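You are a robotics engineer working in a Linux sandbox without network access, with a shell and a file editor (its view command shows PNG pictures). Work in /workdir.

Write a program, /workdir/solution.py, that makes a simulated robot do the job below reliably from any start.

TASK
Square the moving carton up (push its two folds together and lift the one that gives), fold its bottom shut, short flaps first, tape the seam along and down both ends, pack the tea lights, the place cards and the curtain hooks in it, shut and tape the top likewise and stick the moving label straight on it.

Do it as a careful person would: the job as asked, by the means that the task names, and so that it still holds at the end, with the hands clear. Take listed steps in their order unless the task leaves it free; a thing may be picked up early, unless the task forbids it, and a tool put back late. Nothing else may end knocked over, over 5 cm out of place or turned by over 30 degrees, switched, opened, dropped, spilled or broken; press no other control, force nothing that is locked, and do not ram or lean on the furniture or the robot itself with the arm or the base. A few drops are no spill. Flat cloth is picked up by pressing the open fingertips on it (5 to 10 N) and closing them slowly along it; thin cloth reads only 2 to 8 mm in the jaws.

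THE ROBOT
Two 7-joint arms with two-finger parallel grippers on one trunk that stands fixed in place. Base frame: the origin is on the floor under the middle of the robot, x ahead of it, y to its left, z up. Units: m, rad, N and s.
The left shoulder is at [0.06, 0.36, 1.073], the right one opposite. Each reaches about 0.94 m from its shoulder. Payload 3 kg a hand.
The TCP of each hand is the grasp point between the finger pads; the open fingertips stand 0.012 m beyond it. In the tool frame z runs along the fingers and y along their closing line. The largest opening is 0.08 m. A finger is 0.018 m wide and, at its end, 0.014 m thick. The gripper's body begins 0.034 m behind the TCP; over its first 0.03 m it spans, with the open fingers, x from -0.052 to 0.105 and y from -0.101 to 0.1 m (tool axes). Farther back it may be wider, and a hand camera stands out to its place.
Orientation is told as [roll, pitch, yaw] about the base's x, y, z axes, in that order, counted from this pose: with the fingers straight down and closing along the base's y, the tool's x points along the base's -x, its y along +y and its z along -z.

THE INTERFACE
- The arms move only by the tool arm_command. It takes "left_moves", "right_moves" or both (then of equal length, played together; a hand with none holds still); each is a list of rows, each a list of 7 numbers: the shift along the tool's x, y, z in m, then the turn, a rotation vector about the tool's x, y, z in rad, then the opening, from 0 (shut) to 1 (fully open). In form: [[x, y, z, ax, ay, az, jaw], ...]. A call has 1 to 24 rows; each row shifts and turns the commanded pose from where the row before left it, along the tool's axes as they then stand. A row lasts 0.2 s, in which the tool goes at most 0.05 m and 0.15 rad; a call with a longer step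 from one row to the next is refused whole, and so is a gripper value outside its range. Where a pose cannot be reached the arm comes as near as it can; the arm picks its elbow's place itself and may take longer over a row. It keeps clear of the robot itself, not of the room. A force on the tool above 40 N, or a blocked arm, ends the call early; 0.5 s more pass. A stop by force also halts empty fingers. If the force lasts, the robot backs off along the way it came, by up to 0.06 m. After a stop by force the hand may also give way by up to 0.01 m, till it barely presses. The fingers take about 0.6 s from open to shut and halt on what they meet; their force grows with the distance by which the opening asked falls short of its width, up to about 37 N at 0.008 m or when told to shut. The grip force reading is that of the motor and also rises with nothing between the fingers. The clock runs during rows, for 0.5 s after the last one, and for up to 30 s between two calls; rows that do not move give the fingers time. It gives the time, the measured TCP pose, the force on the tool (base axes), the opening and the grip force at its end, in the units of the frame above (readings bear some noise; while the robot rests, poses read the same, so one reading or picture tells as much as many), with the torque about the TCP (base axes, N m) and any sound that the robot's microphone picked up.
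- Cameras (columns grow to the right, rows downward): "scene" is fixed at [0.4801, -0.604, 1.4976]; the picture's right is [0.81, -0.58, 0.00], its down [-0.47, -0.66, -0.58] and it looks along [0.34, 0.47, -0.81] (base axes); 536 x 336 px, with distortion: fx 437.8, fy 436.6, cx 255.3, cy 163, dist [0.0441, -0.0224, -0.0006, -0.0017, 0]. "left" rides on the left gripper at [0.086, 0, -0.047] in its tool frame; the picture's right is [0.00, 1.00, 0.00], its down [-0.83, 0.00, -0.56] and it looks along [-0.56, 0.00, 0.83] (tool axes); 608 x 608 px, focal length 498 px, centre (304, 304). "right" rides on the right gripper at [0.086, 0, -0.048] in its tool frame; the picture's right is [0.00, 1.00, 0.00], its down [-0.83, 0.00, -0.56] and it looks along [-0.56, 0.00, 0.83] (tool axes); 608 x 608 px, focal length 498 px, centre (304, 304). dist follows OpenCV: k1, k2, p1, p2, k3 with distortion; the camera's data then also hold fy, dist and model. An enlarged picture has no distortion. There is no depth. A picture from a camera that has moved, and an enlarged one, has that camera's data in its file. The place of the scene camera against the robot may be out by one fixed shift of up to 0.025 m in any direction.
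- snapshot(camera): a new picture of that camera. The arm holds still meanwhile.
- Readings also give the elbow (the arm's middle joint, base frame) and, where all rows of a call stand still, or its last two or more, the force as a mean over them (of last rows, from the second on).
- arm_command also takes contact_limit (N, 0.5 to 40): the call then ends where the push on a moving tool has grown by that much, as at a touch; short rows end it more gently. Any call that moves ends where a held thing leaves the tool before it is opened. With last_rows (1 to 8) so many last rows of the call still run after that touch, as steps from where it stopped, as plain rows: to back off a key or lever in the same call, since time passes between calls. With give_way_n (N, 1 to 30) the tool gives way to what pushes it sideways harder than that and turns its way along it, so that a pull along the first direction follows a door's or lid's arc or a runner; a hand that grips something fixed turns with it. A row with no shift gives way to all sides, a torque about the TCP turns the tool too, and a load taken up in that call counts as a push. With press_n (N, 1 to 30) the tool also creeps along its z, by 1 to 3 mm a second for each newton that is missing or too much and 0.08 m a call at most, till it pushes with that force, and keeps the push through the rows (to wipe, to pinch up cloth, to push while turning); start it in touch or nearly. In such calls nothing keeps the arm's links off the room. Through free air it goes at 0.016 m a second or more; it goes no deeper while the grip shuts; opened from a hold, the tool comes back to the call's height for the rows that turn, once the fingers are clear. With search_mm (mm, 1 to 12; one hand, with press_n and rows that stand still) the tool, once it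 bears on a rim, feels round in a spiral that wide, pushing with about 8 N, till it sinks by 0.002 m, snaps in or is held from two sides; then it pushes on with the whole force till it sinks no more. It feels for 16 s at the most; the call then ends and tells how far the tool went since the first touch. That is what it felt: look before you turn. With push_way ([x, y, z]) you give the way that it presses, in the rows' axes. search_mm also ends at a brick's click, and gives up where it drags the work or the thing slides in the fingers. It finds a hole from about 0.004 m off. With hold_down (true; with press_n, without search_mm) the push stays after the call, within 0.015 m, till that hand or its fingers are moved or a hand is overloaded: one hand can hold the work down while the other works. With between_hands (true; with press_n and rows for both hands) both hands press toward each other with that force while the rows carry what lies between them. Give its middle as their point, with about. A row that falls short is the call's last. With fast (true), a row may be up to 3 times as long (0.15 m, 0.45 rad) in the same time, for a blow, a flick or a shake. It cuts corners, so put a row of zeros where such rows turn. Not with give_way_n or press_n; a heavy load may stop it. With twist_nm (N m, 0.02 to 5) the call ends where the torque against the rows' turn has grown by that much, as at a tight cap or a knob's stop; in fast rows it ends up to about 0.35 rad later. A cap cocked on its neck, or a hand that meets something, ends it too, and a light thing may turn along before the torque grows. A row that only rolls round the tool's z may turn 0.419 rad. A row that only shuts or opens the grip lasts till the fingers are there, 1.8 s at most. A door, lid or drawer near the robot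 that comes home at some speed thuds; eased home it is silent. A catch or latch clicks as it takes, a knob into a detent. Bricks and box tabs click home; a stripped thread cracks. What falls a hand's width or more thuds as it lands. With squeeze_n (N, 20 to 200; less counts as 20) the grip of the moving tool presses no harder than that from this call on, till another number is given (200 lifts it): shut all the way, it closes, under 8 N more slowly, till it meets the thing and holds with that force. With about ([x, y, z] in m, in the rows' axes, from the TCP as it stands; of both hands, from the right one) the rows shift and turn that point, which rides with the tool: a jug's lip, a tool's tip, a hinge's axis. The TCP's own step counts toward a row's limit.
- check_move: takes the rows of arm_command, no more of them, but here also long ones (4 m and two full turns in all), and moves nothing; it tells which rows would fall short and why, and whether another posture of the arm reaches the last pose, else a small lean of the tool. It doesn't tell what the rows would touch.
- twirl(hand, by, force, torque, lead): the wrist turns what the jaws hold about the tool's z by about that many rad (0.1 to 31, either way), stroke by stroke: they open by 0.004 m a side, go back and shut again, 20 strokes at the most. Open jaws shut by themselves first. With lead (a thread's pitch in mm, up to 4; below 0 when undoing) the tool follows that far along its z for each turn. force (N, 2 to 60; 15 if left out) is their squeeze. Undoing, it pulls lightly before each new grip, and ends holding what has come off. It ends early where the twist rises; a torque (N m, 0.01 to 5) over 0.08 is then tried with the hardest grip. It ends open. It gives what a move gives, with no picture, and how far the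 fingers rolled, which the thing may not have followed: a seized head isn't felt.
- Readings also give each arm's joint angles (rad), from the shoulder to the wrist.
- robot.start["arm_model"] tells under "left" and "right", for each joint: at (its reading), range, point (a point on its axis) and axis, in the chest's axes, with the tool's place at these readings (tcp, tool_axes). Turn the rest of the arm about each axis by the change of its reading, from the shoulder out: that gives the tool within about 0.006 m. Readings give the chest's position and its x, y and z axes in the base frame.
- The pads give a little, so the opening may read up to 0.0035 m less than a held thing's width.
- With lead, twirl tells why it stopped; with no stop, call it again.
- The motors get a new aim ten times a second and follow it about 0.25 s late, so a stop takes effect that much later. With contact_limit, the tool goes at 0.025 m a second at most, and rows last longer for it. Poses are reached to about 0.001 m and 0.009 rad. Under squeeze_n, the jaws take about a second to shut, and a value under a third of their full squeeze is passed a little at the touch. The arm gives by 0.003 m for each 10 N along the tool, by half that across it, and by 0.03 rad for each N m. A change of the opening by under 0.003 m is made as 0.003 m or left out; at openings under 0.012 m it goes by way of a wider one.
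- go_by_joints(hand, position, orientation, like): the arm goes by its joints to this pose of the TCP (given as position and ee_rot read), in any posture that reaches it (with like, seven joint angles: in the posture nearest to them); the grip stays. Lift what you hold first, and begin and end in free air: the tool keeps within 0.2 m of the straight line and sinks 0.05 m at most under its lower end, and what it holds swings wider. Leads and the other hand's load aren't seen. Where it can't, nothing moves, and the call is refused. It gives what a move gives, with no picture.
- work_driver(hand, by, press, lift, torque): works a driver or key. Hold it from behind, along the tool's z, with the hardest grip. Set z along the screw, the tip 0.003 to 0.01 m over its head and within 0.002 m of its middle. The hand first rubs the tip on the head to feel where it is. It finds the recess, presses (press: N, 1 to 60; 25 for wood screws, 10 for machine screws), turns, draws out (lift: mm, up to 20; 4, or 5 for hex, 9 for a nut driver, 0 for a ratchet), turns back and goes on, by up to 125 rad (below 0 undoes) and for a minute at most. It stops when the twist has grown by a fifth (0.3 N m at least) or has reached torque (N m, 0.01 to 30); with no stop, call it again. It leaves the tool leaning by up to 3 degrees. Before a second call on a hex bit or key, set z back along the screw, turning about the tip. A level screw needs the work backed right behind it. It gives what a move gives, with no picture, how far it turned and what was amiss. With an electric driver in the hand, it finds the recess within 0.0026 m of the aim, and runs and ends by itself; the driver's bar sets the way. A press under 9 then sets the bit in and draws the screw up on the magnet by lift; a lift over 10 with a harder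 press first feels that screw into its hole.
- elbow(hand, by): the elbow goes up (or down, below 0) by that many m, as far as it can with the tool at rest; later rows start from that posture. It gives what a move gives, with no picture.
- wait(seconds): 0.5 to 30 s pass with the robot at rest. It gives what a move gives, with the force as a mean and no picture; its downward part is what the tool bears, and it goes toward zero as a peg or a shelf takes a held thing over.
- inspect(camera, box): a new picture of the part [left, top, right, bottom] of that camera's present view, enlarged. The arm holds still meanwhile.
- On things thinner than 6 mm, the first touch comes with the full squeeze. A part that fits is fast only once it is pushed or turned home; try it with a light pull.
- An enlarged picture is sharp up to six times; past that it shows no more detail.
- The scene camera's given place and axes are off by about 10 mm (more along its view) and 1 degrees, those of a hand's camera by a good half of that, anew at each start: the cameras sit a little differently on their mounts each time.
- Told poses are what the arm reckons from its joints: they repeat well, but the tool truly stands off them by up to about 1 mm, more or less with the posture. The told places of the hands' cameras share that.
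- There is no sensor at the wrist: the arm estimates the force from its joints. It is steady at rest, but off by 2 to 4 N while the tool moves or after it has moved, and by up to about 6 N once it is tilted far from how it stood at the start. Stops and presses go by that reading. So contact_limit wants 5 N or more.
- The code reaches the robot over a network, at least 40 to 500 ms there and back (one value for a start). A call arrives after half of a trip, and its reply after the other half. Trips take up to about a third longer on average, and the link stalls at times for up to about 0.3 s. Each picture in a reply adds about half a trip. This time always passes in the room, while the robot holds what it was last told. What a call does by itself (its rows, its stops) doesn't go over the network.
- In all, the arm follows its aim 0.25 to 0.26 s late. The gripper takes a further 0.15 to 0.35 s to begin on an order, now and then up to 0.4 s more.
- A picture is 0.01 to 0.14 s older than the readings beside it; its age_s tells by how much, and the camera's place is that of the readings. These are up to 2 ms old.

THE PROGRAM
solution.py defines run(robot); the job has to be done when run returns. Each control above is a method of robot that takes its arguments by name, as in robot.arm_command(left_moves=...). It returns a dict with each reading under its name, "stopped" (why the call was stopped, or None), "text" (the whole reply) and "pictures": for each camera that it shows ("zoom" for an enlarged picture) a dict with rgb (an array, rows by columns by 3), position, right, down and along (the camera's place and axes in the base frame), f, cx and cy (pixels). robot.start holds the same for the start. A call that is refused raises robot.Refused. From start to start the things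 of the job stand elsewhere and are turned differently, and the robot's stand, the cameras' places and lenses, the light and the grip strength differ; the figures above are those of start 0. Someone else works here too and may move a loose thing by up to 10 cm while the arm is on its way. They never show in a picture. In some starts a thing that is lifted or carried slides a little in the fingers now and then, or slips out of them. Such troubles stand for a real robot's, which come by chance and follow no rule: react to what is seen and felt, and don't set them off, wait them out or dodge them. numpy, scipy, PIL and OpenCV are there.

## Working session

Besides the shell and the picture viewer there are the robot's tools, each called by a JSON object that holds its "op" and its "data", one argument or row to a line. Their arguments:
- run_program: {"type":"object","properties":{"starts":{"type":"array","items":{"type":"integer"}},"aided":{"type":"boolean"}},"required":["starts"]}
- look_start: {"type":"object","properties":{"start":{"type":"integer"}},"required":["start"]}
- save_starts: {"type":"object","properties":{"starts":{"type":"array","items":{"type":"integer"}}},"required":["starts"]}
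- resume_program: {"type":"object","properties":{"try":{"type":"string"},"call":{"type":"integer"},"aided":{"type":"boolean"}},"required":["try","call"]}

Start 0 reads:
time: 0.0
left_position: [0.6324, 0.2861, 1.0822]
left_ee_rot: [0.0, 0.0, 0.0]
left_force: [0.0, 0.0, 0.0]
left_torque: [0.0, 0.0, 0.0]
left_finger_gap: 0.08
left_grasp_force: 0.1
left_joint angles: [0.079, 0.079, 0.051, 1.941, -0.005, 1.121, 0.131]
left_elbow: [0.167, 0.3469, 1.3811]
right_position: [0.4896, -0.1854, 1.0222]
right_ee_rot: [0.0, 0.0, 0.0]
right_force: [0.0, 0.0, 0.0]
right_torque: [0.0, 0.0, 0.0]
right_finger_gap: 0.08
right_grasp_force: 0.1
right_joint angles: [0.269, -0.19, 0.115, 2.417, 0.028, 0.913, 0.365]
right_elbow: [0.077, -0.3452, 1.399]
chest position: [-0.0002, 0.0001, 1.073]
chest axes: [[1.0, -0.0004, 0.0], [0.0004, 1.0, 0.0], [0.0, 0.0, 1.0]]
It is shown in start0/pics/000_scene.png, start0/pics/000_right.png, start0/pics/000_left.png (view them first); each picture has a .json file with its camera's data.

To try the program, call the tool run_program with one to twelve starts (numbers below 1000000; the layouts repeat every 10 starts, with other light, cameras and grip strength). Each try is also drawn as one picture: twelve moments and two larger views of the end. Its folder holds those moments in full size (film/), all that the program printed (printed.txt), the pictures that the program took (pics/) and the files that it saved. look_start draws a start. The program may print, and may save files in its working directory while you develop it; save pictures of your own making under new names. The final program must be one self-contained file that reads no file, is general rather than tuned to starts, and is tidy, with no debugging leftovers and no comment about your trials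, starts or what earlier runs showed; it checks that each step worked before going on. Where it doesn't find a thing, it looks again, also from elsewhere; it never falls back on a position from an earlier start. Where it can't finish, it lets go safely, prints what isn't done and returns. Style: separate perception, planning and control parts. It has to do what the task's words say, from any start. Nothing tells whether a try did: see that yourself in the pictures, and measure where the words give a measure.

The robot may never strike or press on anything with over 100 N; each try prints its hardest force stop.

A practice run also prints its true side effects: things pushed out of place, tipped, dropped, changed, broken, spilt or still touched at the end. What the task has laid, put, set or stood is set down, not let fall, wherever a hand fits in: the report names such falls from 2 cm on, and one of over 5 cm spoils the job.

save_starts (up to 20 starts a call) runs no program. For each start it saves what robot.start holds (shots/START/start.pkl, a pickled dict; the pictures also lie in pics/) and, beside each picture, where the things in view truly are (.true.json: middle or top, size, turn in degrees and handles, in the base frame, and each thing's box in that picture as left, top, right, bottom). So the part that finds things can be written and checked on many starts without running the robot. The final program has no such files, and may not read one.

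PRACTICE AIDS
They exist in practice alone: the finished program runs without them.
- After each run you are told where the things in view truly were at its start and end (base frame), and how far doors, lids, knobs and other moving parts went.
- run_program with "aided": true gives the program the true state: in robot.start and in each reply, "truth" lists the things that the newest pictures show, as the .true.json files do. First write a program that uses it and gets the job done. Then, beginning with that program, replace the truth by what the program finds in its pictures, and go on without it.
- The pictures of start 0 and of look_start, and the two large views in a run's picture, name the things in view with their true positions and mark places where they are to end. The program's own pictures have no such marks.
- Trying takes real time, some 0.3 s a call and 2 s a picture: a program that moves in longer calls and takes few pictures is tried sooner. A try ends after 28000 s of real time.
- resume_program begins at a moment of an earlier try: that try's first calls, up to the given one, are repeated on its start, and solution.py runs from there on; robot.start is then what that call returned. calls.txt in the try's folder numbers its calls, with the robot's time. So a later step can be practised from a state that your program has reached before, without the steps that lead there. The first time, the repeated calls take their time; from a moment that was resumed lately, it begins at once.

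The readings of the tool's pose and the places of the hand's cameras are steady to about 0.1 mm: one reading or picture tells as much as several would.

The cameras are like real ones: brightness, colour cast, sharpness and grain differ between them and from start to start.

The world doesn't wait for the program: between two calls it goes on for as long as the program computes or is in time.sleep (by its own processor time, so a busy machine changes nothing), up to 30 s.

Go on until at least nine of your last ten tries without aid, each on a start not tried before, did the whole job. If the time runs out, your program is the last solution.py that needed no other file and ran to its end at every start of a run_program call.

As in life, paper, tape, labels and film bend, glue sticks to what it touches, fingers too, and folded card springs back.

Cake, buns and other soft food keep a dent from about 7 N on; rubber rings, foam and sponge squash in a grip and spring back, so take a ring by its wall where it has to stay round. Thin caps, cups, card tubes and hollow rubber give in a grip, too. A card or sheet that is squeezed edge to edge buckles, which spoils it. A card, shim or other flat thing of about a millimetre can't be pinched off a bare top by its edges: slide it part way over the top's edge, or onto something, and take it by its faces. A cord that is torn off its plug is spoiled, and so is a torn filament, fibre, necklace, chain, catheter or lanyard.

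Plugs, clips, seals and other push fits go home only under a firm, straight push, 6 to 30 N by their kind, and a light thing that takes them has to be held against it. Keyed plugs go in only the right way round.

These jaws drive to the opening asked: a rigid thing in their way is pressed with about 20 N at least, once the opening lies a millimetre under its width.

```bash
cd /workdir; ls -laR . | head -50; cat start0/pics/*.json; nproc; free -g; python3 -V; pip list 2>/dev/null
```

```text
.:
total 16
drwxr-xr-x  4 agent agent 4096 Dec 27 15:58 .
drwxr-xr-x 22 root  root  4096 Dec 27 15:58 ..
drwxr-xr-x  2 agent agent 4096 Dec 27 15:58 pics
drwxr-xr-x  3 agent agent 4096 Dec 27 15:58 start0

./pics:
total 8
drwxr-xr-x 2 agent agent 4096 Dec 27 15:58 .
drwxr-xr-x 4 agent agent 4096 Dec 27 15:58 ..

./start0:
total 12
drwxr-xr-x 3 agent agent 4096 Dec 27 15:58 .
drwxr-xr-x 4 agent agent 4096 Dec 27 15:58 ..
drwxr-xr-x 2 agent agent 4096 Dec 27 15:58 pics

./start0/pics:
total 1232
drwxr-xr-x 2 agent agent   4096 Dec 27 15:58 .
drwxr-xr-x 3 agent agent   4096 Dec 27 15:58 ..
-rw-r--r-- 1 agent agent    195 Jan  1  1970 000_left.json
-rw-r--r-- 1 agent agent 405307 Jan  1  1970 000_left.png
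-rw-r--r-- 1 agent agent    198 Jan  1  1970 000_right.json
-rw-r--r-- 1 agent agent 543898 Jan  1  1970 000_right.png
-rw-r--r-- 1 agent agent    277 Jan  1  1970 000_scene.json
-rw-r--r-- 1 agent agent 286733 Jan  1  1970 000_scene.png
{"position": [0.547, 0.2871, 1.1294], "right": [0.0013, 1.0, -0.0003], "down": [0.8263, -0.0009, 0.5632], "along": [0.5632, -0.001, -0.8263], "f": 498.2, "cx": 304.0, "cy": 304.0, "age_s": 0.091}{"position": [0.4028, -0.1854, 1.0697], "right": [0.0014, 1.0, -0.0009], "down": [0.8267, -0.0007, 0.5627], "along": [0.5627, -0.0016, -0.8267], "f": 498.2, "cx": 304.0, "cy": 304.0, "age_s": 0.077}{"position": [0.4801, -0.604, 1.4976], "right": [0.812, -0.5837, 0.0], "down": [-0.4749, -0.6606, -0.5815], "along": [0.3394, 0.4722, -0.8135], "f": 437.8, "cx": 255.3, "cy": 163.0, "fy": 436.6, "dist": [0.0441, -0.0224, -0.0006, -0.0017, 0], "model": "radial", "age_s": 0.085}2
               total        used        free      shared  buff/cache   available
Mem:               3           0           3           0           0           3
Swap:              0           0           0
Python 3.13.15
```

View /workdir/start0/pics/000_scene.png

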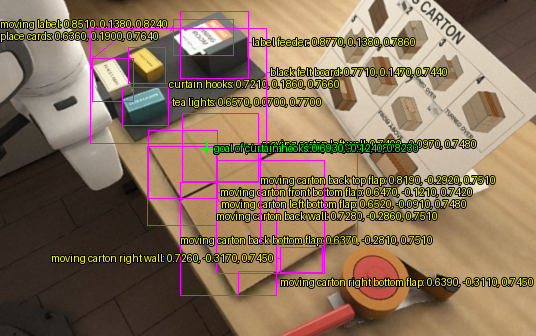

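View /workdir/start0/pics/000_right.png

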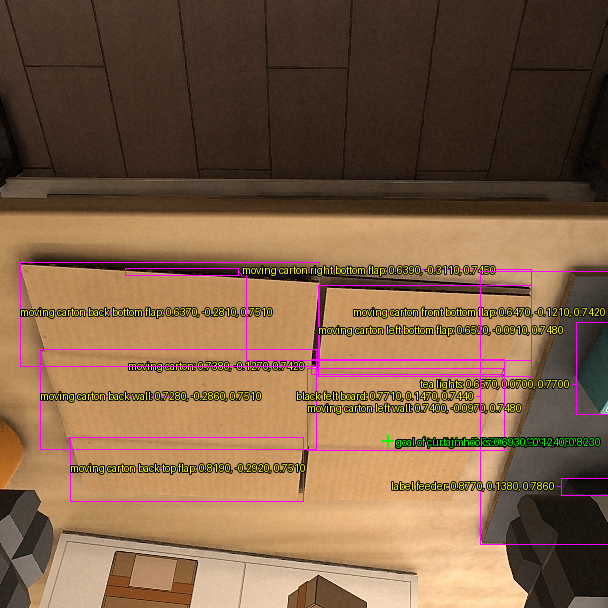

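View /workdir/start0/pics/000_left.png

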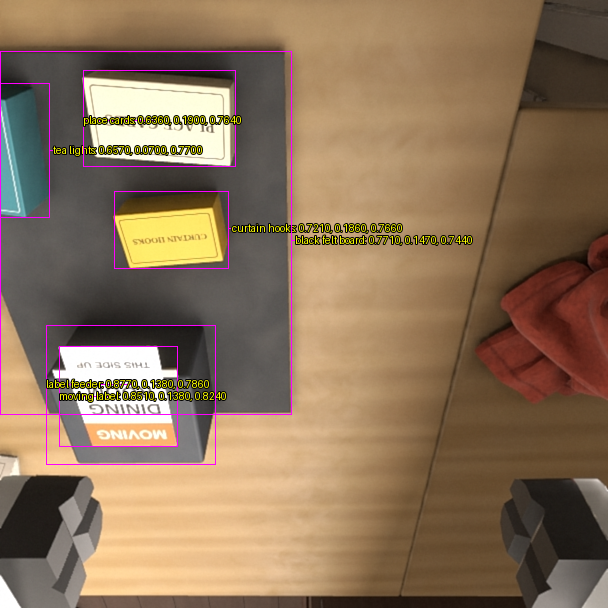

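{"op": "save_starts", "data": {
  "starts": [0,1,2,3,4,5,6,7,8,9,10,11,12,13,14,15,16,17,18,19]
}}

```text
shots/0: start.pkl, pics/000_scene.true.json, pics/000_right.true.json, pics/000_left.true.json
shots/1: start.pkl, pics/000_scene.true.json, pics/000_right.true.json, pics/000_left.true.json
shots/2: start.pkl, pics/000_scene.true.json, pics/000_right.true.json, pics/000_left.true.json
shots/3: start.pkl, pics/000_scene.true.json, pics/000_right.true.json, pics/000_left.true.json
shots/4: start.pkl, pics/000_scene.true.json, pics/000_right.true.json, pics/000_left.true.json
shots/5: start.pkl, pics/000_scene.true.json, pics/000_right.true.json, pics/000_left.true.json
shots/6: start.pkl, pics/000_scene.true.json, pics/000_right.true.json, pics/000_left.true.json
shots/7: start.pkl, pics/000_scene.true.json, pics/000_right.true.json, pics/000_left.true.json
shots/8: start.pkl, pics/000_scene.true.json, pics/000_right.true.json, pics/000_left.true.json
shots/9: start.pkl, pics/000_scene.true.json, pics/000_right.true.json, pics/000_left.true.json
shots/10: start.pkl, pics/000_scene.true.json, pics/000_right.true.json, pics/000_left.true.json
shots/11: start.pkl, pics/000_scene.true.json, pics/000_right.true.json, pics/000_left.true.json
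shots/12: start.pkl, pics/000_scene.true.json, pics/000_right.true.json, pics/000_left.true.json
shots/13: start.pkl, pics/000_scene.true.json, pics/000_right.true.json, pics/000_left.true.json
shots/14: start.pkl, pics/000_scene.true.json, pics/000_right.true.json, pics/000_left.true.json
shots/15: start.pkl, pics/000_scene.true.json, pics/000_right.true.json, pics/000_left.true.json
shots/16: start.pkl, pics/000_scene.true.json, pics/000_right.true.json, pics/000_left.true.json
shots/17: start.pkl, pics/000_scene.true.json, pics/000_right.true.json, pics/000_left.true.json
shots/18: start.pkl, pics/000_scene.true.json, pics/000_right.true.json, pics/000_left.true.json
shots/19: start.pkl, pics/000_scene.true.json, pics/000_right.true.json, pics/000_left.true.json
```

```bash
cd /workdir; ls shots/0/pics; cat shots/0/pics/000_scene.true.json; echo; python3 -c "
import pickle
s=pickle.load(open('shots/0/start.pkl','rb'))
for k,v in s.items():
    if k!='pictures': print(k,':',v)
"
python3 -c "
import numpy, scipy, cv2, PIL
print(numpy.__version__, scipy.__version__, cv2.__version__, PIL.__version__)
try:
    import mujoco; print('mujoco')
except Exception as e: print(e)
try:
    import matplotlib; print('mpl')
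except Exception as e: print(e)
"
```

```text
000_left.json
000_left.png
000_left.true.json
000_right.json
000_right.png
000_right.true.json
000_scene.json
000_scene.png
000_scene.true.json
{"time_s": 0.0, "things": [{"name": "moving carton", "centre": [0.738, -0.127, 0.742], "size": [0.22, 0.101, 0.004], "yaw": -94.0, "tilt": 0, "foot_top_z": [0.74, 0.743]}, {"name": "tea lights", "centre": [0.657, 0.07, 0.77], "size": [0.082, 0.042, 0.042], "yaw": -7.0, "tilt": 0, "foot_top_z": [0.749, 0.791], "box": [122, 87, 168, 125]}, {"name": "moving carton inside", "top": [0.693, -0.124, 0.823], "size": [0.208, 0.148], "yaw": -94.0}, {"name": "place cards", "centre": [0.636, 0.19, 0.764], "size": [0.095, 0.052, 0.03], "yaw": -93.0, "tilt": 0, "foot_top_z": [0.749, 0.779], "box": [92, 58, 133, 101]}, {"name": "curtain hooks", "centre": [0.721, 0.186, 0.766], "size": [0.075, 0.045, 0.034], "yaw": -84.0, "tilt": 0, "foot_top_z": [0.749, 0.783], "box": [128, 47, 165, 83]}, {"name": "moving label", "centre": [0.851, 0.138, 0.824], "size": [0.076, 0.114, 0.0], "yaw": -89.0, "tilt": 0, "foot_top_z": [0.823, 0.825], "box": [173, 19, 233, 55]}, {"name": "moving carton back bottom flap", "centre": [0.637, -0.281, 0.751], "handles": [[0.602, -0.314, 0.751]], "moves": "turns", "axis": [-0.06, -1.0, 0.0], "pivot": [0.677, -0.283, 0.751], "now": 0.0, "shut_open": [90.0, 0.0], "box": [180, 182, 276, 295]}, {"name": "moving carton front bottom flap", "centre": [0.647, -0.121, 0.742], "handles": [[0.617, -0.084, 0.742]], "moves": "turns", "axis": [0.06, 1.0, 0.0], "pivot": [0.687, -0.124, 0.742], "now": 0.0, "shut_open": [90.0, 0.0], "box": [147, 146, 216, 225]}, {"name": "moving carton left bottom flap", "centre": [0.652, -0.091, 0.748], "handles": [[0.619, -0.115, 0.749]], "moves": "turns", "axis":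 [-0.06, -1.0, 0.03], "pivot": [0.693, -0.094, 0.748], "now": 0.0, "shut_open": [90.0, 0.0], "box": [148, 130, 217, 198]}, {"name": "moving carton right bottom flap", "centre": [0.639, -0.311, 0.745], "handles": [[0.608, -0.283, 0.744]], "moves": "turns", "axis": [0.06, 1.0, -0.03], "pivot": [0.679, -0.314, 0.745], "now": -0.0, "shut_open": [90.0, 0.0], "box": [238, 271, 276, 295]}, {"name": "moving carton back wall", "centre": [0.728, -0.286, 0.751], "moves": "turns", "axis": [-1.0, 0.06, 0.0], "pivot": [0.721, -0.396, 0.749], "now": 178.0, "shut_open": [90.0, 0.0], "box": [216, 160, 324, 273]}, {"name": "moving carton left wall", "centre": [0.74, -0.097, 0.748], "moves": "turns", "axis": [-1.0, 0.06, 0.0], "pivot": [0.735, -0.177, 0.749], "now": 2.0, "shut_open": [90.0, 0.0], "box": [182, 113, 258, 181]}, {"name": "moving carton right wall", "centre": [0.726, -0.317, 0.745], "moves": "turns", "axis": [-1.0, 0.06, 0.0], "pivot": [0.731, -0.237, 0.743], "now": 2.0, "shut_open": [90.0, 0.0], "box": [280, 247, 322, 272]}, {"name": "black felt board", "centre": [0.771, 0.147, 0.744], "size": [0.26, 0.35, 0.009], "yaw": -89.0, "tilt": 0, "foot_top_z": [0.74, 0.749], "box": [90, 28, 266, 143]}, {"name": "label feeder", "centre": [0.877, 0.138, 0.786], "size": [0.12, 0.118, 0.075], "yaw": -89.0, "tilt": 0, "foot_top_z": [0.749, 0.824], "box": [180, 11, 248, 78]}, {"name": "moving carton back top flap", "centre": [0.819, -0.292, 0.751], "handles": [[0.851, -0.294, 0.751]], "moves": "turns", "axis": [0.06, 1.0, 0.0], "pivot": [0.778, -0.29, 0.751], "now": 0.0, "shut_open": [90.0, 0.0], "box": [260, 145, 357, 243]}]}
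stopped : None
text : time: 0.0
left_position: [0.6324, 0.2861, 1.0822]
left_ee_rot: [0.0, 0.0, 0.0]
left_force: [0.0, 0.0, 0.0]
left_torque: [0.0, 0.0, 0.0]
left_finger_gap: 0.08
left_grasp_force: 0.1
left_joint angles: [0.079, 0.079, 0.051, 1.941, -0.005, 1.121, 0.131]
left_elbow: [0.167, 0.3469, 1.3811]
right_position: [0.4896, -0.1854, 1.0222]
right_ee_rot: [0.0, 0.0, 0.0]
right_force: [0.0, 0.0, 0.0]
right_torque: [0.0, 0.0, 0.0]
right_finger_gap: 0.08
right_grasp_force: 0.1
right_joint angles: [0.269, -0.19, 0.115, 2.417, 0.028, 0.913, 0.365]
right_elbow: [0.077, -0.3452, 1.399]
chest position: [-0.0002, 0.0001, 1.073]
chest axes: [[1.0, -0.0004, 0.0], [0.0004, 1.0, 0.0], [0.0, 0.0, 1.0]]
time : 0.0
left_position : [0.6324, 0.2861, 1.0822]
left_ee_rot : [0.0, 0.0, 0.0]
left_force : [0.0, 0.0, 0.0]
left_torque : [0.0, 0.0, 0.0]
left_finger_gap : 0.08
left_grasp_force : 0.1
left_joint angles : [0.079, 0.079, 0.051, 1.941, -0.005, 1.121, 0.131]
left_elbow : [0.167, 0.3469, 1.3811]
right_position : [0.4896, -0.1854, 1.0222]
right_ee_rot : [0.0, 0.0, 0.0]
right_force : [0.0, 0.0, 0.0]
right_torque : [0.0, 0.0, 0.0]
right_finger_gap : 0.08
right_grasp_force : 0.1
right_joint angles : [0.269, -0.19, 0.115, 2.417, 0.028, 0.913, 0.365]
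right_elbow : [0.077, -0.3452, 1.399]
chest position : [-0.0002, 0.0001, 1.073]
chest axes : [[1.0, -0.0004, 0.0], [0.0004, 1.0, 0.0], [0.0, 0.0, 1.0]]
arm_model : {'left': {'at': [0.07871, 0.07924, 0.05027, 1.94116, -0.00454, 1.1212, 0.13055], 'range': [[-2.86234, 2.86234], [-1.72788, 1.72788], [-2.86234, 2.86234], [0.10472, 3.03687], [-2.86234, 2.86234], [-0.57596, 3.12414], [-3.64774, 2.07694]], 'point': [[0.06, 0.36, 0.0], [0.06, 0.36, 0.0], [0.0849, 0.358, 0.315], [0.1665, 0.3474, 0.3085], [0.545, 0.298, 0.2159], [0.545, 0.298, 0.2159], [0.6322, 0.2866, 0.109]], 'axis': [[0.0, 0.0, -1.0], [0.0787, 0.9969, 0.0], [-0.0788, 0.0062, -0.9969], [0.1285, 0.9917, -0.004], [-0.893, 0.1174, 0.4345], [0.1305, 0.9915, 0.0002], [-0.0002, -0.0002, 1.0]], 'slides': [False, False, False, False, False, False, False], 'tcp': [0.6322, 0.2866, 0.009], 'tool_axes': [[-1.0, 0.0002, -0.0002], [0.0002, 1.0, 0.0002], [0.0002, 0.0002, -1.0]]}, 'right': {'at': [0.26808, -0.19059, 0.11606, 2.41815, 0.02758, 0.91351, 0.36547], 'range': [[-2.86234, 2.86234], [-1.72788, 1.72788], [-2.86234, 2.86234], [0.10472, 3.03687], [-2.86234, 2.86234], [-0.57596, 3.12414], [-3.64774, 2.07694]], 'point': [[0.06, -0.36, 0.0], [0.06, -0.36, 0.0], [0.0023, -0.3759, 0.3103], [0.0773, -0.3453, 0.3258], [0.4075, -0.2167, 0.1563], [0.4075, -0.2167, 0.1563], [0.4896, -0.1853, 0.0492]], 'axis': [[0.0, 0.0, 1.0], [-0.265, 0.9643, 0.0], [-0.1826, -0.0502, 0.9819], [-0.3728, 0.9277, -0.0219], [0.7392, 0.2826, -0.6114], [-0.3572, 0.934, -0.0001], [-0.0004, -0.0003, -1.0]], 'slides': [False, False, False, False, False, False, False], 'tcp': [0.4896, -0.1853, -0.0508], 'tool_axes': [[-1.0, 0.0002, 0.0004], [0.0002, 1.0, -0.0003], [-0.0004, -0.0003, -1.0]]}}
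2.3.5 1.16.1 4.12.0 12.3.0
mujoco
No module named 'matplotlib'
```

```bash
cd /workdir; mkdir -p v; python3 -c "
from PIL import Image
ims=[Image.open(f'shots/{i}/pics/000_scene.png') for i in range(10)]
W=Image.new('RGB',(536*3,336*4))
for i,im in enumerate(ims): W.paste(im,((i%3)*536,(i//3)*336))
W.save('v/scenes.png'); print([im.size for im in ims])
"
```

```text
[(536, 336), (536, 336), (536, 336), (536, 336), (536, 336), (536, 336), (536, 336), (536, 336), (536, 336), (536, 336)]
```

View /workdir/v/scenes.png

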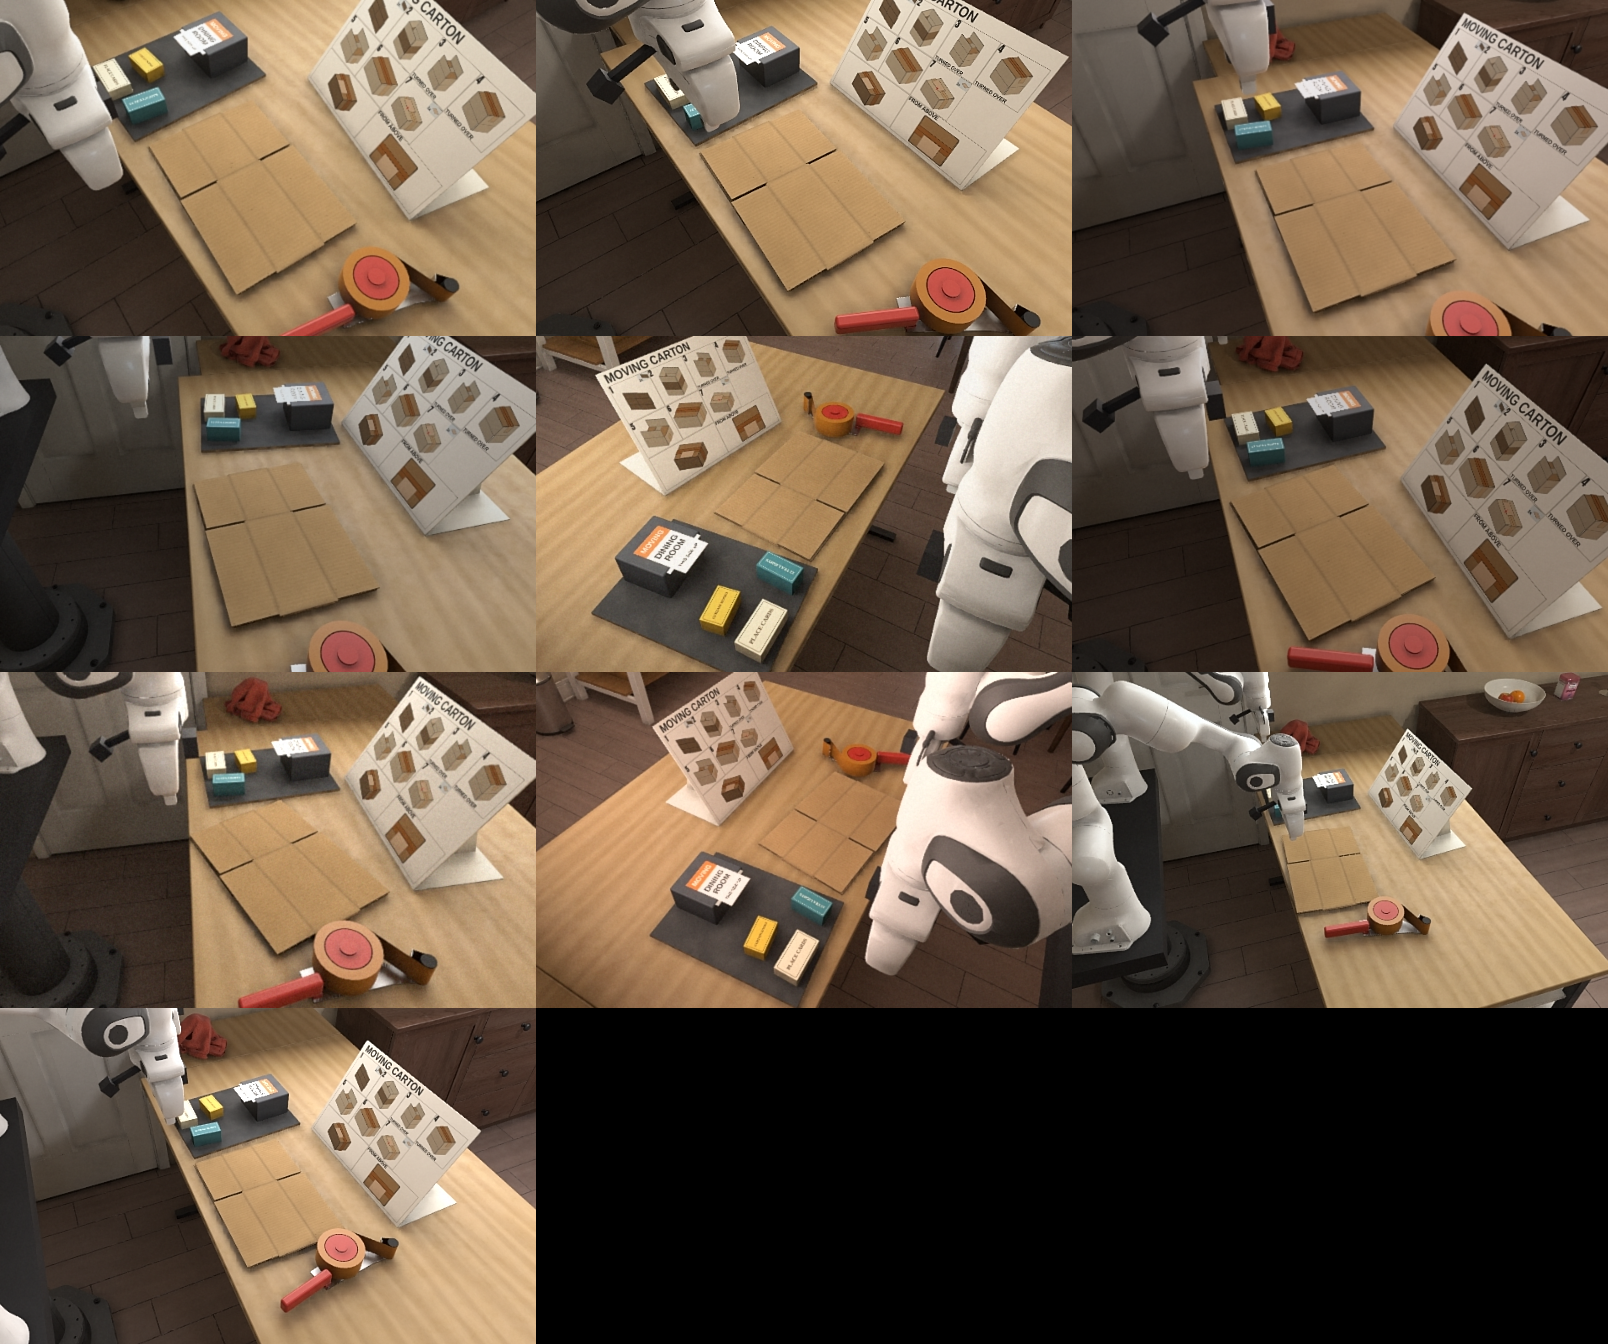

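```bash
cd /workdir; python3 -c "
import json,pickle
for i in range(20):
    T={}
    for c in ['scene','left','right']:
        for t in json.load(open(f'shots/{i}/pics/000_{c}.true.json'))['things']:
            T[t['name']]=t
    s=pickle.load(open(f'shots/{i}/start.pkl','rb'))
    print('---',i,s['left_position'],s['right_position'],s['chest position'],s['chest axes'][0], s['pictures']['scene']['position'])
    for n,t in T.items():
        if i in(8,) or 'flap' not in n and 'wall' not in n and 'inside' not in n and i<11:
            print('  ',n,{k:v for k,v in t.items() if k not in('name','box','tilt')})
"
```

```text
--- 0 [0.6324, 0.2861, 1.0822] [0.4896, -0.1854, 1.0222] [-0.0002, 0.0001, 1.073] [1.0, -0.0004, 0.0] [ 0.4801 -0.604   1.4976]
   moving carton {'centre': [0.738, -0.127, 0.742], 'size': [0.22, 0.101, 0.004], 'yaw': -94.0, 'foot_top_z': [0.74, 0.743]}
   tea lights {'centre': [0.657, 0.07, 0.77], 'size': [0.082, 0.042, 0.042], 'yaw': -7.0, 'foot_top_z': [0.749, 0.791]}
   place cards {'centre': [0.636, 0.19, 0.764], 'size': [0.095, 0.052, 0.03], 'yaw': -93.0, 'foot_top_z': [0.749, 0.779]}
   curtain hooks {'centre': [0.721, 0.186, 0.766], 'size': [0.075, 0.045, 0.034], 'yaw': -84.0, 'foot_top_z': [0.749, 0.783]}
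   moving label {'centre': [0.851, 0.138, 0.824], 'size': [0.076, 0.114, 0.0], 'yaw': -89.0, 'foot_top_z': [0.823, 0.825]}
   black felt board {'centre': [0.771, 0.147, 0.744], 'size': [0.26, 0.35, 0.009], 'yaw': -89.0, 'foot_top_z': [0.74, 0.749]}
   label feeder {'centre': [0.877, 0.138, 0.786], 'size': [0.12, 0.118, 0.075], 'yaw': -89.0, 'foot_top_z': [0.749, 0.824]}
--- 1 [0.5855, 0.2853, 1.0193] [0.5624, -0.2241, 1.0735] [-0.0003, 0.0001, 1.0728] [1.0, -0.0004, 0.0] [ 0.4303 -0.627   1.4697]
   moving carton {'centre': [0.736, -0.14, 0.742], 'size': [0.22, 0.101, 0.004], 'yaw': -93.0, 'foot_top_z': [0.74, 0.743]}
   tea lights {'centre': [0.671, 0.053, 0.77], 'size': [0.082, 0.042, 0.042], 'yaw': -6.0, 'foot_top_z': [0.749, 0.791]}
   place cards {'centre': [0.647, 0.172, 0.764], 'size': [0.095, 0.052, 0.03], 'yaw': -92.0, 'foot_top_z': [0.749, 0.779]}
   curtain hooks {'centre': [0.732, 0.171, 0.766], 'size': [0.075, 0.045, 0.034], 'yaw': -83.0, 'foot_top_z': [0.749, 0.783]}
   moving label {'centre': [0.864, 0.126, 0.824], 'size': [0.076, 0.114, 0.0], 'yaw': -88.0, 'foot_top_z': [0.823, 0.825]}
   black felt board {'centre': [0.783, 0.133, 0.744], 'size': [0.26, 0.35, 0.009], 'yaw': -88.0, 'foot_top_z': [0.74, 0.749]}
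   label feeder {'centre': [0.89, 0.127, 0.786], 'size': [0.12, 0.118, 0.075], 'yaw': -88.0, 'foot_top_z': [0.749, 0.824]}
--- 2 [0.6642, 0.1336, 0.991] [0.5993, -0.302, 1.0783] [-0.0, -0.0, 1.0728] [1.0, -0.0004, 0.0] [ 0.5074 -0.8387  1.3376]
   moving carton {'centre': [0.755, -0.23, 0.742], 'size': [0.22, 0.101, 0.004], 'yaw': -90.0, 'foot_top_z': [0.74, 0.743]}
   tea lights {'centre': [0.65, -0.03, 0.77], 'size': [0.082, 0.042, 0.042], 'yaw': -8.0, 'foot_top_z': [0.749, 0.791]}
   place cards {'centre': [0.63, 0.09, 0.764], 'size': [0.095, 0.052, 0.03], 'yaw': -94.0, 'foot_top_z': [0.749, 0.779]}
   curtain hooks {'centre': [0.715, 0.085, 0.766], 'size': [0.075, 0.045, 0.034], 'yaw': -85.0, 'foot_top_z': [0.749, 0.783]}
   moving label {'centre': [0.845, 0.035, 0.824], 'size': [0.076, 0.114, 0.0], 'yaw': -90.0, 'foot_top_z': [0.823, 0.825]}
   black felt board {'centre': [0.765, 0.045, 0.744], 'size': [0.26, 0.35, 0.009], 'yaw': -90.0, 'foot_top_z': [0.74, 0.749]}
   label feeder {'centre': [0.871, 0.035, 0.786], 'size': [0.12, 0.118, 0.075], 'yaw': -90.0, 'foot_top_z': [0.749, 0.824]}
--- 3 [0.5035, 0.1673, 1.0931] [0.5226, -0.2251, 1.0483] [-0.0001, -0.0003, 1.0729] [1.0, 0.0, 0.0] [ 0.6016 -0.7866  1.3588]
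   moving carton {'centre': [0.714, -0.177, 0.742], 'size': [0.22, 0.101, 0.004], 'yaw': -83.0, 'foot_top_z': [0.74, 0.743]}
   tea lights {'centre': [0.664, 0.078, 0.77], 'size': [0.082, 0.042, 0.042], 'yaw': -12.0, 'foot_top_z': [0.749, 0.791]}
   place cards {'centre': [0.652, 0.2, 0.764], 'size': [0.095, 0.052, 0.03], 'yaw': -98.0, 'foot_top_z': [0.749, 0.779]}
   curtain hooks {'centre': [0.736, 0.189, 0.766], 'size': [0.075, 0.045, 0.034], 'yaw': -89.0, 'foot_top_z': [0.749, 0.783]}
   moving label {'centre': [0.863, 0.131, 0.824], 'size': [0.076, 0.114, 0.0], 'yaw': -94.0, 'foot_top_z': [0.823, 0.825]}
--- 4 [0.4084, 0.0411, 1.0589] [0.4628, -0.2892, 0.9863] [-0.0001, 0.0, 1.0732] [1.0, -0.0004, 0.0] [0.4559 0.3621 1.4682]
   moving carton {'centre': [0.796, -0.275, 0.742], 'size': [0.22, 0.101, 0.004], 'yaw': -94.0, 'foot_top_z': [0.74, 0.743]}
   tea lights {'centre': [0.705, -0.087, 0.77], 'size': [0.082, 0.042, 0.042], 'yaw': -3.0, 'foot_top_z': [0.749, 0.791]}
   place cards {'centre': [0.674, 0.031, 0.764], 'size': [0.095, 0.052, 0.03], 'yaw': -89.0, 'foot_top_z': [0.749, 0.779]}
   curtain hooks {'centre': [0.759, 0.034, 0.766], 'size': [0.075, 0.045, 0.034], 'yaw': -80.0, 'foot_top_z': [0.749, 0.783]}
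   moving label {'centre': [0.893, -0.003, 0.824], 'size': [0.076, 0.114, 0.0], 'yaw': -85.0, 'foot_top_z': [0.823, 0.825]}
--- 5 [0.6295, 0.234, 1.0238] [0.5298, -0.2044, 1.0569] [0.0, 0.0, 1.0727] [1.0, -0.0004, 0.0] [ 0.5646 -0.7329  1.4415]
   moving carton {'centre': [0.721, -0.081, 0.742], 'size': [0.22, 0.101, 0.004], 'yaw': -79.0, 'foot_top_z': [0.74, 0.743]}
   tea lights {'centre': [0.681, 0.113, 0.77], 'size': [0.082, 0.042, 0.042], 'yaw': -5.0, 'foot_top_z': [0.749, 0.791]}
   place cards {'centre': [0.655, 0.232, 0.764], 'size': [0.095, 0.052, 0.03], 'yaw': -91.0, 'foot_top_z': [0.749, 0.779]}
   curtain hooks {'centre': [0.74, 0.231, 0.766], 'size': [0.075, 0.045, 0.034], 'yaw': -82.0, 'foot_top_z': [0.749, 0.783]}
   moving label {'centre': [0.872, 0.188, 0.824], 'size': [0.076, 0.114, 0.0], 'yaw': -87.0, 'foot_top_z': [0.823, 0.825]}
   black felt board {'centre': [0.792, 0.194, 0.744], 'size': [0.26, 0.35, 0.009], 'yaw': -87.0, 'foot_top_z': [0.74, 0.749]}
   label feeder {'centre': [0.898, 0.19, 0.786], 'size': [0.12, 0.118, 0.075], 'yaw': -87.0, 'foot_top_z': [0.749, 0.824]}
--- 6 [0.5556, 0.2053, 1.0554] [0.5538, -0.2408, 0.9873] [0.0001, 0.0001, 1.0729] [1.0, 0.0, 0.0] [ 0.6175 -0.782   1.3376]
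   moving carton {'centre': [0.717, -0.151, 0.742], 'size': [0.22, 0.101, 0.004], 'yaw': -67.0, 'foot_top_z': [0.74, 0.743]}
   tea lights {'centre': [0.668, 0.057, 0.77], 'size': [0.082, 0.042, 0.042], 'yaw': -5.0, 'foot_top_z': [0.749, 0.791]}
   place cards {'centre': [0.642, 0.176, 0.764], 'size': [0.095, 0.052, 0.03], 'yaw': -91.0, 'foot_top_z': [0.749, 0.779]}
   curtain hooks {'centre': [0.727, 0.175, 0.766], 'size': [0.075, 0.045, 0.034], 'yaw': -82.0, 'foot_top_z': [0.749, 0.783]}
   moving label {'centre': [0.859, 0.132, 0.824], 'size': [0.076, 0.114, 0.0], 'yaw': -87.0, 'foot_top_z': [0.823, 0.825]}
   black felt board {'centre': [0.779, 0.138, 0.744], 'size': [0.26, 0.35, 0.009], 'yaw': -87.0, 'foot_top_z': [0.74, 0.749]}
--- 7 [0.4793, 0.076, 1.0232] [0.5519, -0.2979, 1.0054] [0.0002, 0.0002, 1.0731] [1.0, 0.0, 0.0] [0.5009 0.3835 1.5069]
   moving carton {'centre': [0.733, -0.237, 0.742], 'size': [0.22, 0.101, 0.004], 'yaw': -98.0, 'foot_top_z': [0.74, 0.743]}
   tea lights {'centre': [0.66, -0.034, 0.77], 'size': [0.082, 0.042, 0.042], 'yaw': -4.0, 'foot_top_z': [0.749, 0.791]}
   place cards {'centre': [0.632, 0.085, 0.764], 'size': [0.095, 0.052, 0.03], 'yaw': -90.0, 'foot_top_z': [0.749, 0.779]}
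   curtain hooks {'centre': [0.718, 0.085, 0.766], 'size': [0.075, 0.045, 0.034], 'yaw': -81.0, 'foot_top_z': [0.749, 0.783]}
   moving label {'centre': [0.851, 0.044, 0.824], 'size': [0.076, 0.114, 0.0], 'yaw': -86.0, 'foot_top_z': [0.823, 0.825]}
   black felt board {'centre': [0.77, 0.049, 0.744], 'size': [0.26, 0.35, 0.009], 'yaw': -86.0, 'foot_top_z': [0.74, 0.749]}
   red tape gun {'centre': [0.749, -0.611, 0.769], 'size': [0.307, 0.125, 0.058], 'yaw': 22.0, 'foot_top_z': [0.74, 0.798], 'handles': [[0.669, -0.662, 0.769]]}
--- 8 [0.5996, 0.2205, 0.9961] [0.5732, -0.3468, 0.9956] [0.0, 0.0001, 1.0729] [1.0, 0.0, 0.0] [ 0.3737 -1.345   1.8651]
   moving carton {'centre': [0.71, -0.218, 0.742], 'size': [0.22, 0.101, 0.004], 'yaw': -95.0, 'foot_top_z': [0.74, 0.743]}
   tea lights {'centre': [0.635, 0.021, 0.77], 'size': [0.082, 0.042, 0.042], 'yaw': -7.0, 'foot_top_z': [0.749, 0.791]}
   moving carton inside {'top': [0.666, -0.214, 0.823], 'size': [0.208, 0.148], 'yaw': -95.0}
   place cards {'centre': [0.614, 0.141, 0.764], 'size': [0.095, 0.052, 0.03], 'yaw': -93.0, 'foot_top_z': [0.749, 0.779]}
   curtain hooks {'centre': [0.699, 0.137, 0.766], 'size': [0.075, 0.045, 0.034], 'yaw': -84.0, 'foot_top_z': [0.749, 0.783]}
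   moving label {'centre': [0.83, 0.088, 0.824], 'size': [0.076, 0.114, 0.0], 'yaw': -89.0, 'foot_top_z': [0.823, 0.825]}
   moving carton back bottom flap {'centre': [0.606, -0.37, 0.751], 'handles': [[0.571, -0.403, 0.751]], 'moves': 'turns', 'axis': [-0.08, -1.0, 0.0], 'pivot': [0.646, -0.373, 0.751], 'now': 0.0, 'shut_open': [90.0, 0.0]}
   moving carton right bottom flap {'centre': [0.607, -0.4, 0.745], 'handles': [[0.577, -0.372, 0.744]], 'moves': 'turns', 'axis': [0.08, 1.0, -0.03], 'pivot': [0.648, -0.404, 0.745], 'now': -0.0, 'shut_open': [90.0, 0.0]}
   moving carton back wall {'centre': [0.697, -0.378, 0.751], 'moves': 'turns', 'axis': [-1.0, 0.08, 0.0], 'pivot': [0.688, -0.487, 0.749], 'now': 178.0, 'shut_open': [90.0, 0.0]}
   moving carton right wall {'centre': [0.694, -0.408, 0.745], 'moves': 'turns', 'axis': [-1.0, 0.08, 0.0], 'pivot': [0.701, -0.328, 0.743], 'now': 2.0, 'shut_open': [90.0, 0.0]}
   moving carton front bottom flap {'centre': [0.619, -0.211, 0.742], 'handles': [[0.59, -0.172, 0.742]], 'moves': 'turns', 'axis': [0.08, 1.0, 0.0], 'pivot': [0.66, -0.214, 0.742], 'now': 0.0, 'shut_open': [90.0, 0.0]}
   moving carton left bottom flap {'centre': [0.626, -0.181, 0.748], 'handles': [[0.591, -0.204, 0.749]], 'moves': 'turns', 'axis': [-0.08, -1.0, 0.03], 'pivot': [0.666, -0.184, 0.748], 'now': 0.0, 'shut_open': [90.0, 0.0]}
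   black felt board {'centre': [0.749, 0.097, 0.744], 'size': [0.26, 0.35, 0.009], 'yaw': -89.0, 'foot_top_z': [0.74, 0.749]}
   moving carton left wall {'centre': [0.713, -0.188, 0.748], 'moves': 'turns', 'axis': [-1.0, 0.08, 0.0], 'pivot': [0.706, -0.268, 0.749], 'now': 2.0, 'shut_open': [90.0, 0.0]}
   moving carton back top flap {'centre': [0.788, -0.385, 0.751], 'handles': [[0.82, -0.388, 0.751]], 'moves': 'turns', 'axis': [0.08, 1.0, 0.0], 'pivot': [0.747, -0.382, 0.751], 'now': 0.0, 'shut_open': [90.0, 0.0]}
   label feeder {'centre': [0.856, 0.088, 0.786], 'size': [0.12, 0.118, 0.075], 'yaw': -89.0, 'foot_top_z': [0.749, 0.824]}
--- 9 [0.6276, 0.2535, 1.0047] [0.5092, -0.1791, 1.0915] [0.0001, 0.0001, 1.073] [1.0, -0.0004, 0.0] [ 0.3908 -0.9337  1.6776]
   moving carton {'centre': [0.725, -0.131, 0.742], 'size': [0.22, 0.101, 0.004], 'yaw': -89.0, 'foot_top_z': [0.74, 0.743]}
   tea lights {'centre': [0.657, 0.054, 0.77], 'size': [0.082, 0.042, 0.042], 'yaw': -5.0, 'foot_top_z': [0.749, 0.791]}
   place cards {'centre': [0.631, 0.172, 0.764], 'size': [0.095, 0.052, 0.03], 'yaw': -91.0, 'foot_top_z': [0.749, 0.779]}
   curtain hooks {'centre': [0.716, 0.172, 0.766], 'size': [0.075, 0.045, 0.034], 'yaw': -82.0, 'foot_top_z': [0.749, 0.783]}
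   moving label {'centre': [0.848, 0.129, 0.824], 'size': [0.076, 0.114, 0.0], 'yaw': -87.0, 'foot_top_z': [0.823, 0.825]}
   black felt board {'centre': [0.768, 0.135, 0.744], 'size': [0.26, 0.35, 0.009], 'yaw': -87.0, 'foot_top_z': [0.74, 0.749]}
   label feeder {'centre': [0.874, 0.13, 0.786], 'size': [0.12, 0.118, 0.075], 'yaw': -87.0, 'foot_top_z': [0.749, 0.824]}
   red t-shirt {'centre': [0.808, 0.578, 0.772], 'corners': [[0.856, 0.46, 0.748], [0.907, 0.533, 0.742], [0.738, 0.677, 0.744], [0.707, 0.629, 0.744]], 'top_z': 0.851, 'own_corners': [[0.729, 0.573, 0.741], [0.801, 0.582, 0.741], [0.858, 0.479, 0.741], [0.754, 0.654, 0.741]], 'lies_open': 0.2, 'neck': [0.892, 0.555, 0.745]}
--- 10 [0.4845, 0.2104, 1.0018] [0.61, -0.2953, 1.083] [0.0001, -0.0001, 1.0732] [1.0, -0.0004, 0.0] [0.6059 0.5188 1.4561]
   moving carton {'centre': [0.738, -0.127, 0.742], 'size': [0.22, 0.101, 0.004], 'yaw': -94.0, 'foot_top_z': [0.74, 0.743]}
   tea lights {'centre': [0.657, 0.07, 0.77], 'size': [0.082, 0.042, 0.042], 'yaw': -7.0, 'foot_top_z': [0.749, 0.791]}
   place cards {'centre': [0.636, 0.19, 0.764], 'size': [0.095, 0.052, 0.03], 'yaw': -93.0, 'foot_top_z': [0.749, 0.779]}
   curtain hooks {'centre': [0.721, 0.186, 0.766], 'size': [0.075, 0.045, 0.034], 'yaw': -84.0, 'foot_top_z': [0.749, 0.783]}
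   moving label {'centre': [0.851, 0.138, 0.824], 'size': [0.076, 0.114, 0.0], 'yaw': -89.0, 'foot_top_z': [0.823, 0.825]}
   black felt board {'centre': [0.771, 0.147, 0.744], 'size': [0.26, 0.35, 0.009], 'yaw': -89.0, 'foot_top_z': [0.74, 0.749]}
   red tape gun {'centre': [0.749, -0.506, 0.769], 'size': [0.307, 0.125, 0.058], 'yaw': -11.0, 'foot_top_z': [0.74, 0.798], 'handles': [[0.654, -0.504, 0.769]]}
--- 11 [0.6493, 0.1906, 1.0538] [0.5725, -0.263, 1.0084] [-0.0001, -0.0001, 1.073] [1.0, -0.0004, 0.0] [ 0.5682 -0.7443  1.3933]
--- 12 [0.5828, 0.1757, 1.0889] [0.4709, -0.3329, 1.0635] [-0.0, -0.0, 1.073] [1.0, 0.0, 0.0] [ 0.5275 -0.7829  1.4207]
--- 13 [0.6554, 0.229, 1.0496] [0.6205, -0.2779, 1.0749] [-0.0, -0.0, 1.0729] [1.0, -0.0004, 0.0] [ 0.1641 -0.9456  1.5171]
--- 14 [0.5889, 0.1293, 1.0466] [0.4832, -0.2811, 1.0922] [-0.0001, -0.0001, 1.0729] [1.0, -0.0004, 0.0] [0.6509 0.4252 1.4149]
--- 15 [0.5545, 0.3013, 0.989] [0.4958, -0.1376, 1.0856] [0.0001, 0.0, 1.073] [1.0, -0.0004, 0.0] [ 0.4182 -0.8946  1.754 ]
--- 16 [0.5411, 0.2086, 1.0111] [0.5789, -0.238, 1.0934] [-0.0001, -0.0002, 1.0731] [1.0, -0.0004, 0.0] [ 0.4086 -1.0774  1.4577]
--- 17 [0.6834, 0.1223, 1.0511] [0.523, -0.2642, 1.0278] [-0.0, 0.0002, 1.073] [1.0, 0.0, 0.0] [ 0.5624 -0.6884  1.5954]
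--- 18 [0.5157, 0.1652, 1.0666] [0.5794, -0.3436, 1.0835] [-0.0001, 0.0, 1.0728] [1.0, -0.0004, 0.0] [0.5483 0.5346 1.3204]
--- 19 [0.5097, 0.2034, 1.0805] [0.5814, -0.3333, 1.0702] [0.0, -0.0001, 1.073] [1.0, -0.0004, 0.0] [-1.4000e-03 -8.0960e-01  1.5277e+00]
```

{"op": "look_start", "data": {
  "start": 9
}}

```text
time: 0.0
left_position: [0.6276, 0.2535, 1.0047]
left_ee_rot: [0.0, 0.0, 0.002]
left_force: [0.0, 0.0, 0.0]
left_torque: [0.0, 0.0, 0.0]
left_finger_gap: 0.0799
left_grasp_force: 0.0
left_joint angles: [0.127, 0.157, 0.061, 2.046, -0.012, 0.937, 0.195]
left_elbow: [0.189, 0.3379, 1.372]
right_position: [0.5092, -0.1791, 1.0915]
right_ee_rot: [0.0, -0.002, -0.004]
right_force: [0.0, 0.0, 0.0]
right_torque: [0.0, 0.0, 0.0]
right_finger_gap: 0.0799
right_grasp_force: 0.1
right_joint angles: [0.274, -0.206, 0.103, 2.246, 0.023, 1.1, 0.367]
right_elbow: [0.073, -0.3479, 1.3988]
chest position: [0.0001, 0.0001, 1.073]
chest axes: [[1.0, -0.0004, 0.0], [0.0004, 1.0, 0.0], [0.0, 0.0, 1.0]]
pictures: runs/002_start9/pics/000_scene.png, runs/002_start9/pics/000_right.png, runs/002_start9/pics/000_left.png
```

```bash
mkdir -p /workdir/dev; cd /workdir; cat > dev/base0.py <<'EOF'
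import numpy as np, cv2, pickle, math
from scipy.spatial.transform import Rotation as Rot
R0 = np.diag([-1.0, 1.0, -1.0])
def rpy(r, p, y):
    return Rot.from_euler('xyz', [r, p, y]).as_matrix() @ R0
def to_rpy(R):
    return Rot.from_matrix(R @ R0).as_euler('xyz')
class Arms:
    def __init__(s, robot):
        s.r = robot; s.last = robot.start; s.jaw = {h: min(1,robot.start[h+'_finger_gap']/0.08) for h in ('left','right')}
    def pose(s, h):
        return np.array(s.last[h+'_position']), rpy(*s.last[h+'_ee_rot'])
    def rows(s, h, p, R, jaw, v=0.045, w=0.14):
        p0, Ra = s.pose(h)
        rv = Rot.from_matrix(Ra.T @ R).as_rotvec()
        n = max(1, int(np.ceil(max(np.linalg.norm(p-p0)/v, np.linalg.norm(rv)/w))))
        out = []; Rc = Ra
        for i in range(n):
            out.append(list(Rc.T @ (p-p0)/n) + list(rv/n) + [jaw])
            Rc = Rc @ Rot.from_rotvec(rv/n).as_matrix()
        return [[float(x) for x in r] for r in out]
    def go(s, h, p, R, jaw=None, v=0.045, **kw):
        if jaw is not None: s.jaw[h] = jaw
        rows = s.rows(h, np.array(p, float), R, s.jaw[h], v)
        for i in range(0, len(rows), 24):
            s.last = s.r.arm_command(**{h+'_moves': rows[i:i+24]}, **kw)
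            if s.last['stopped']: print('stopped', s.last['stopped']); break
        print(h, 'want', np.round(p,4), np.round(to_rpy(R),3), 'got', s.last[h+'_position'], s.last[h+'_ee_rot'], s.last[h+'_force'], list(s.last['pictures']))
        return s.last
EOF
cat dev/base0.py > solution.py; cat >> solution.py <<'EOF'
def run(robot):
    A = Arms(robot)
    print(robot.start.get('truth'))
    A.go('right', [0.72, -0.25, 1.0], rpy(0, -0.7, 0))
    print(A.last['text'])
    r = robot.snapshot(camera='right'); print(r['text'])
    robot.inspect(camera='right', box=[0,100,304,404])
    robot.inspect(camera='right', box=[304,100,608,404])
    A.go('right', [0.74, -0.5, 1.0], rpy(0, 0.3, 0))
    r = robot.snapshot(camera='right'); print(r.get('truth'))
    A.go('right', [0.85, -0.5, 0.9], rpy(0, 0.4, 0))
    r = robot.snapshot(camera='right')
    A.go('right', [0.8, -0.55, 0.9], rpy(0, -0.2, 1.3))
    r = robot.snapshot(camera='right')
    A.go('right', [0.8, -0.45, 0.9], rpy(0, -0.2, -1.3))
    r = robot.snapshot(camera='right')
    A.go('left', [0.82, 0.14, 0.9], rpy(0, 0, 0))
    r = robot.snapshot(camera='left')
    A.go('left', [0.82, 0.2, 0.88], rpy(0, -0.2, -1.3))
    r = robot.snapshot(camera='left')
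EOF
```

```text
(no output)
```

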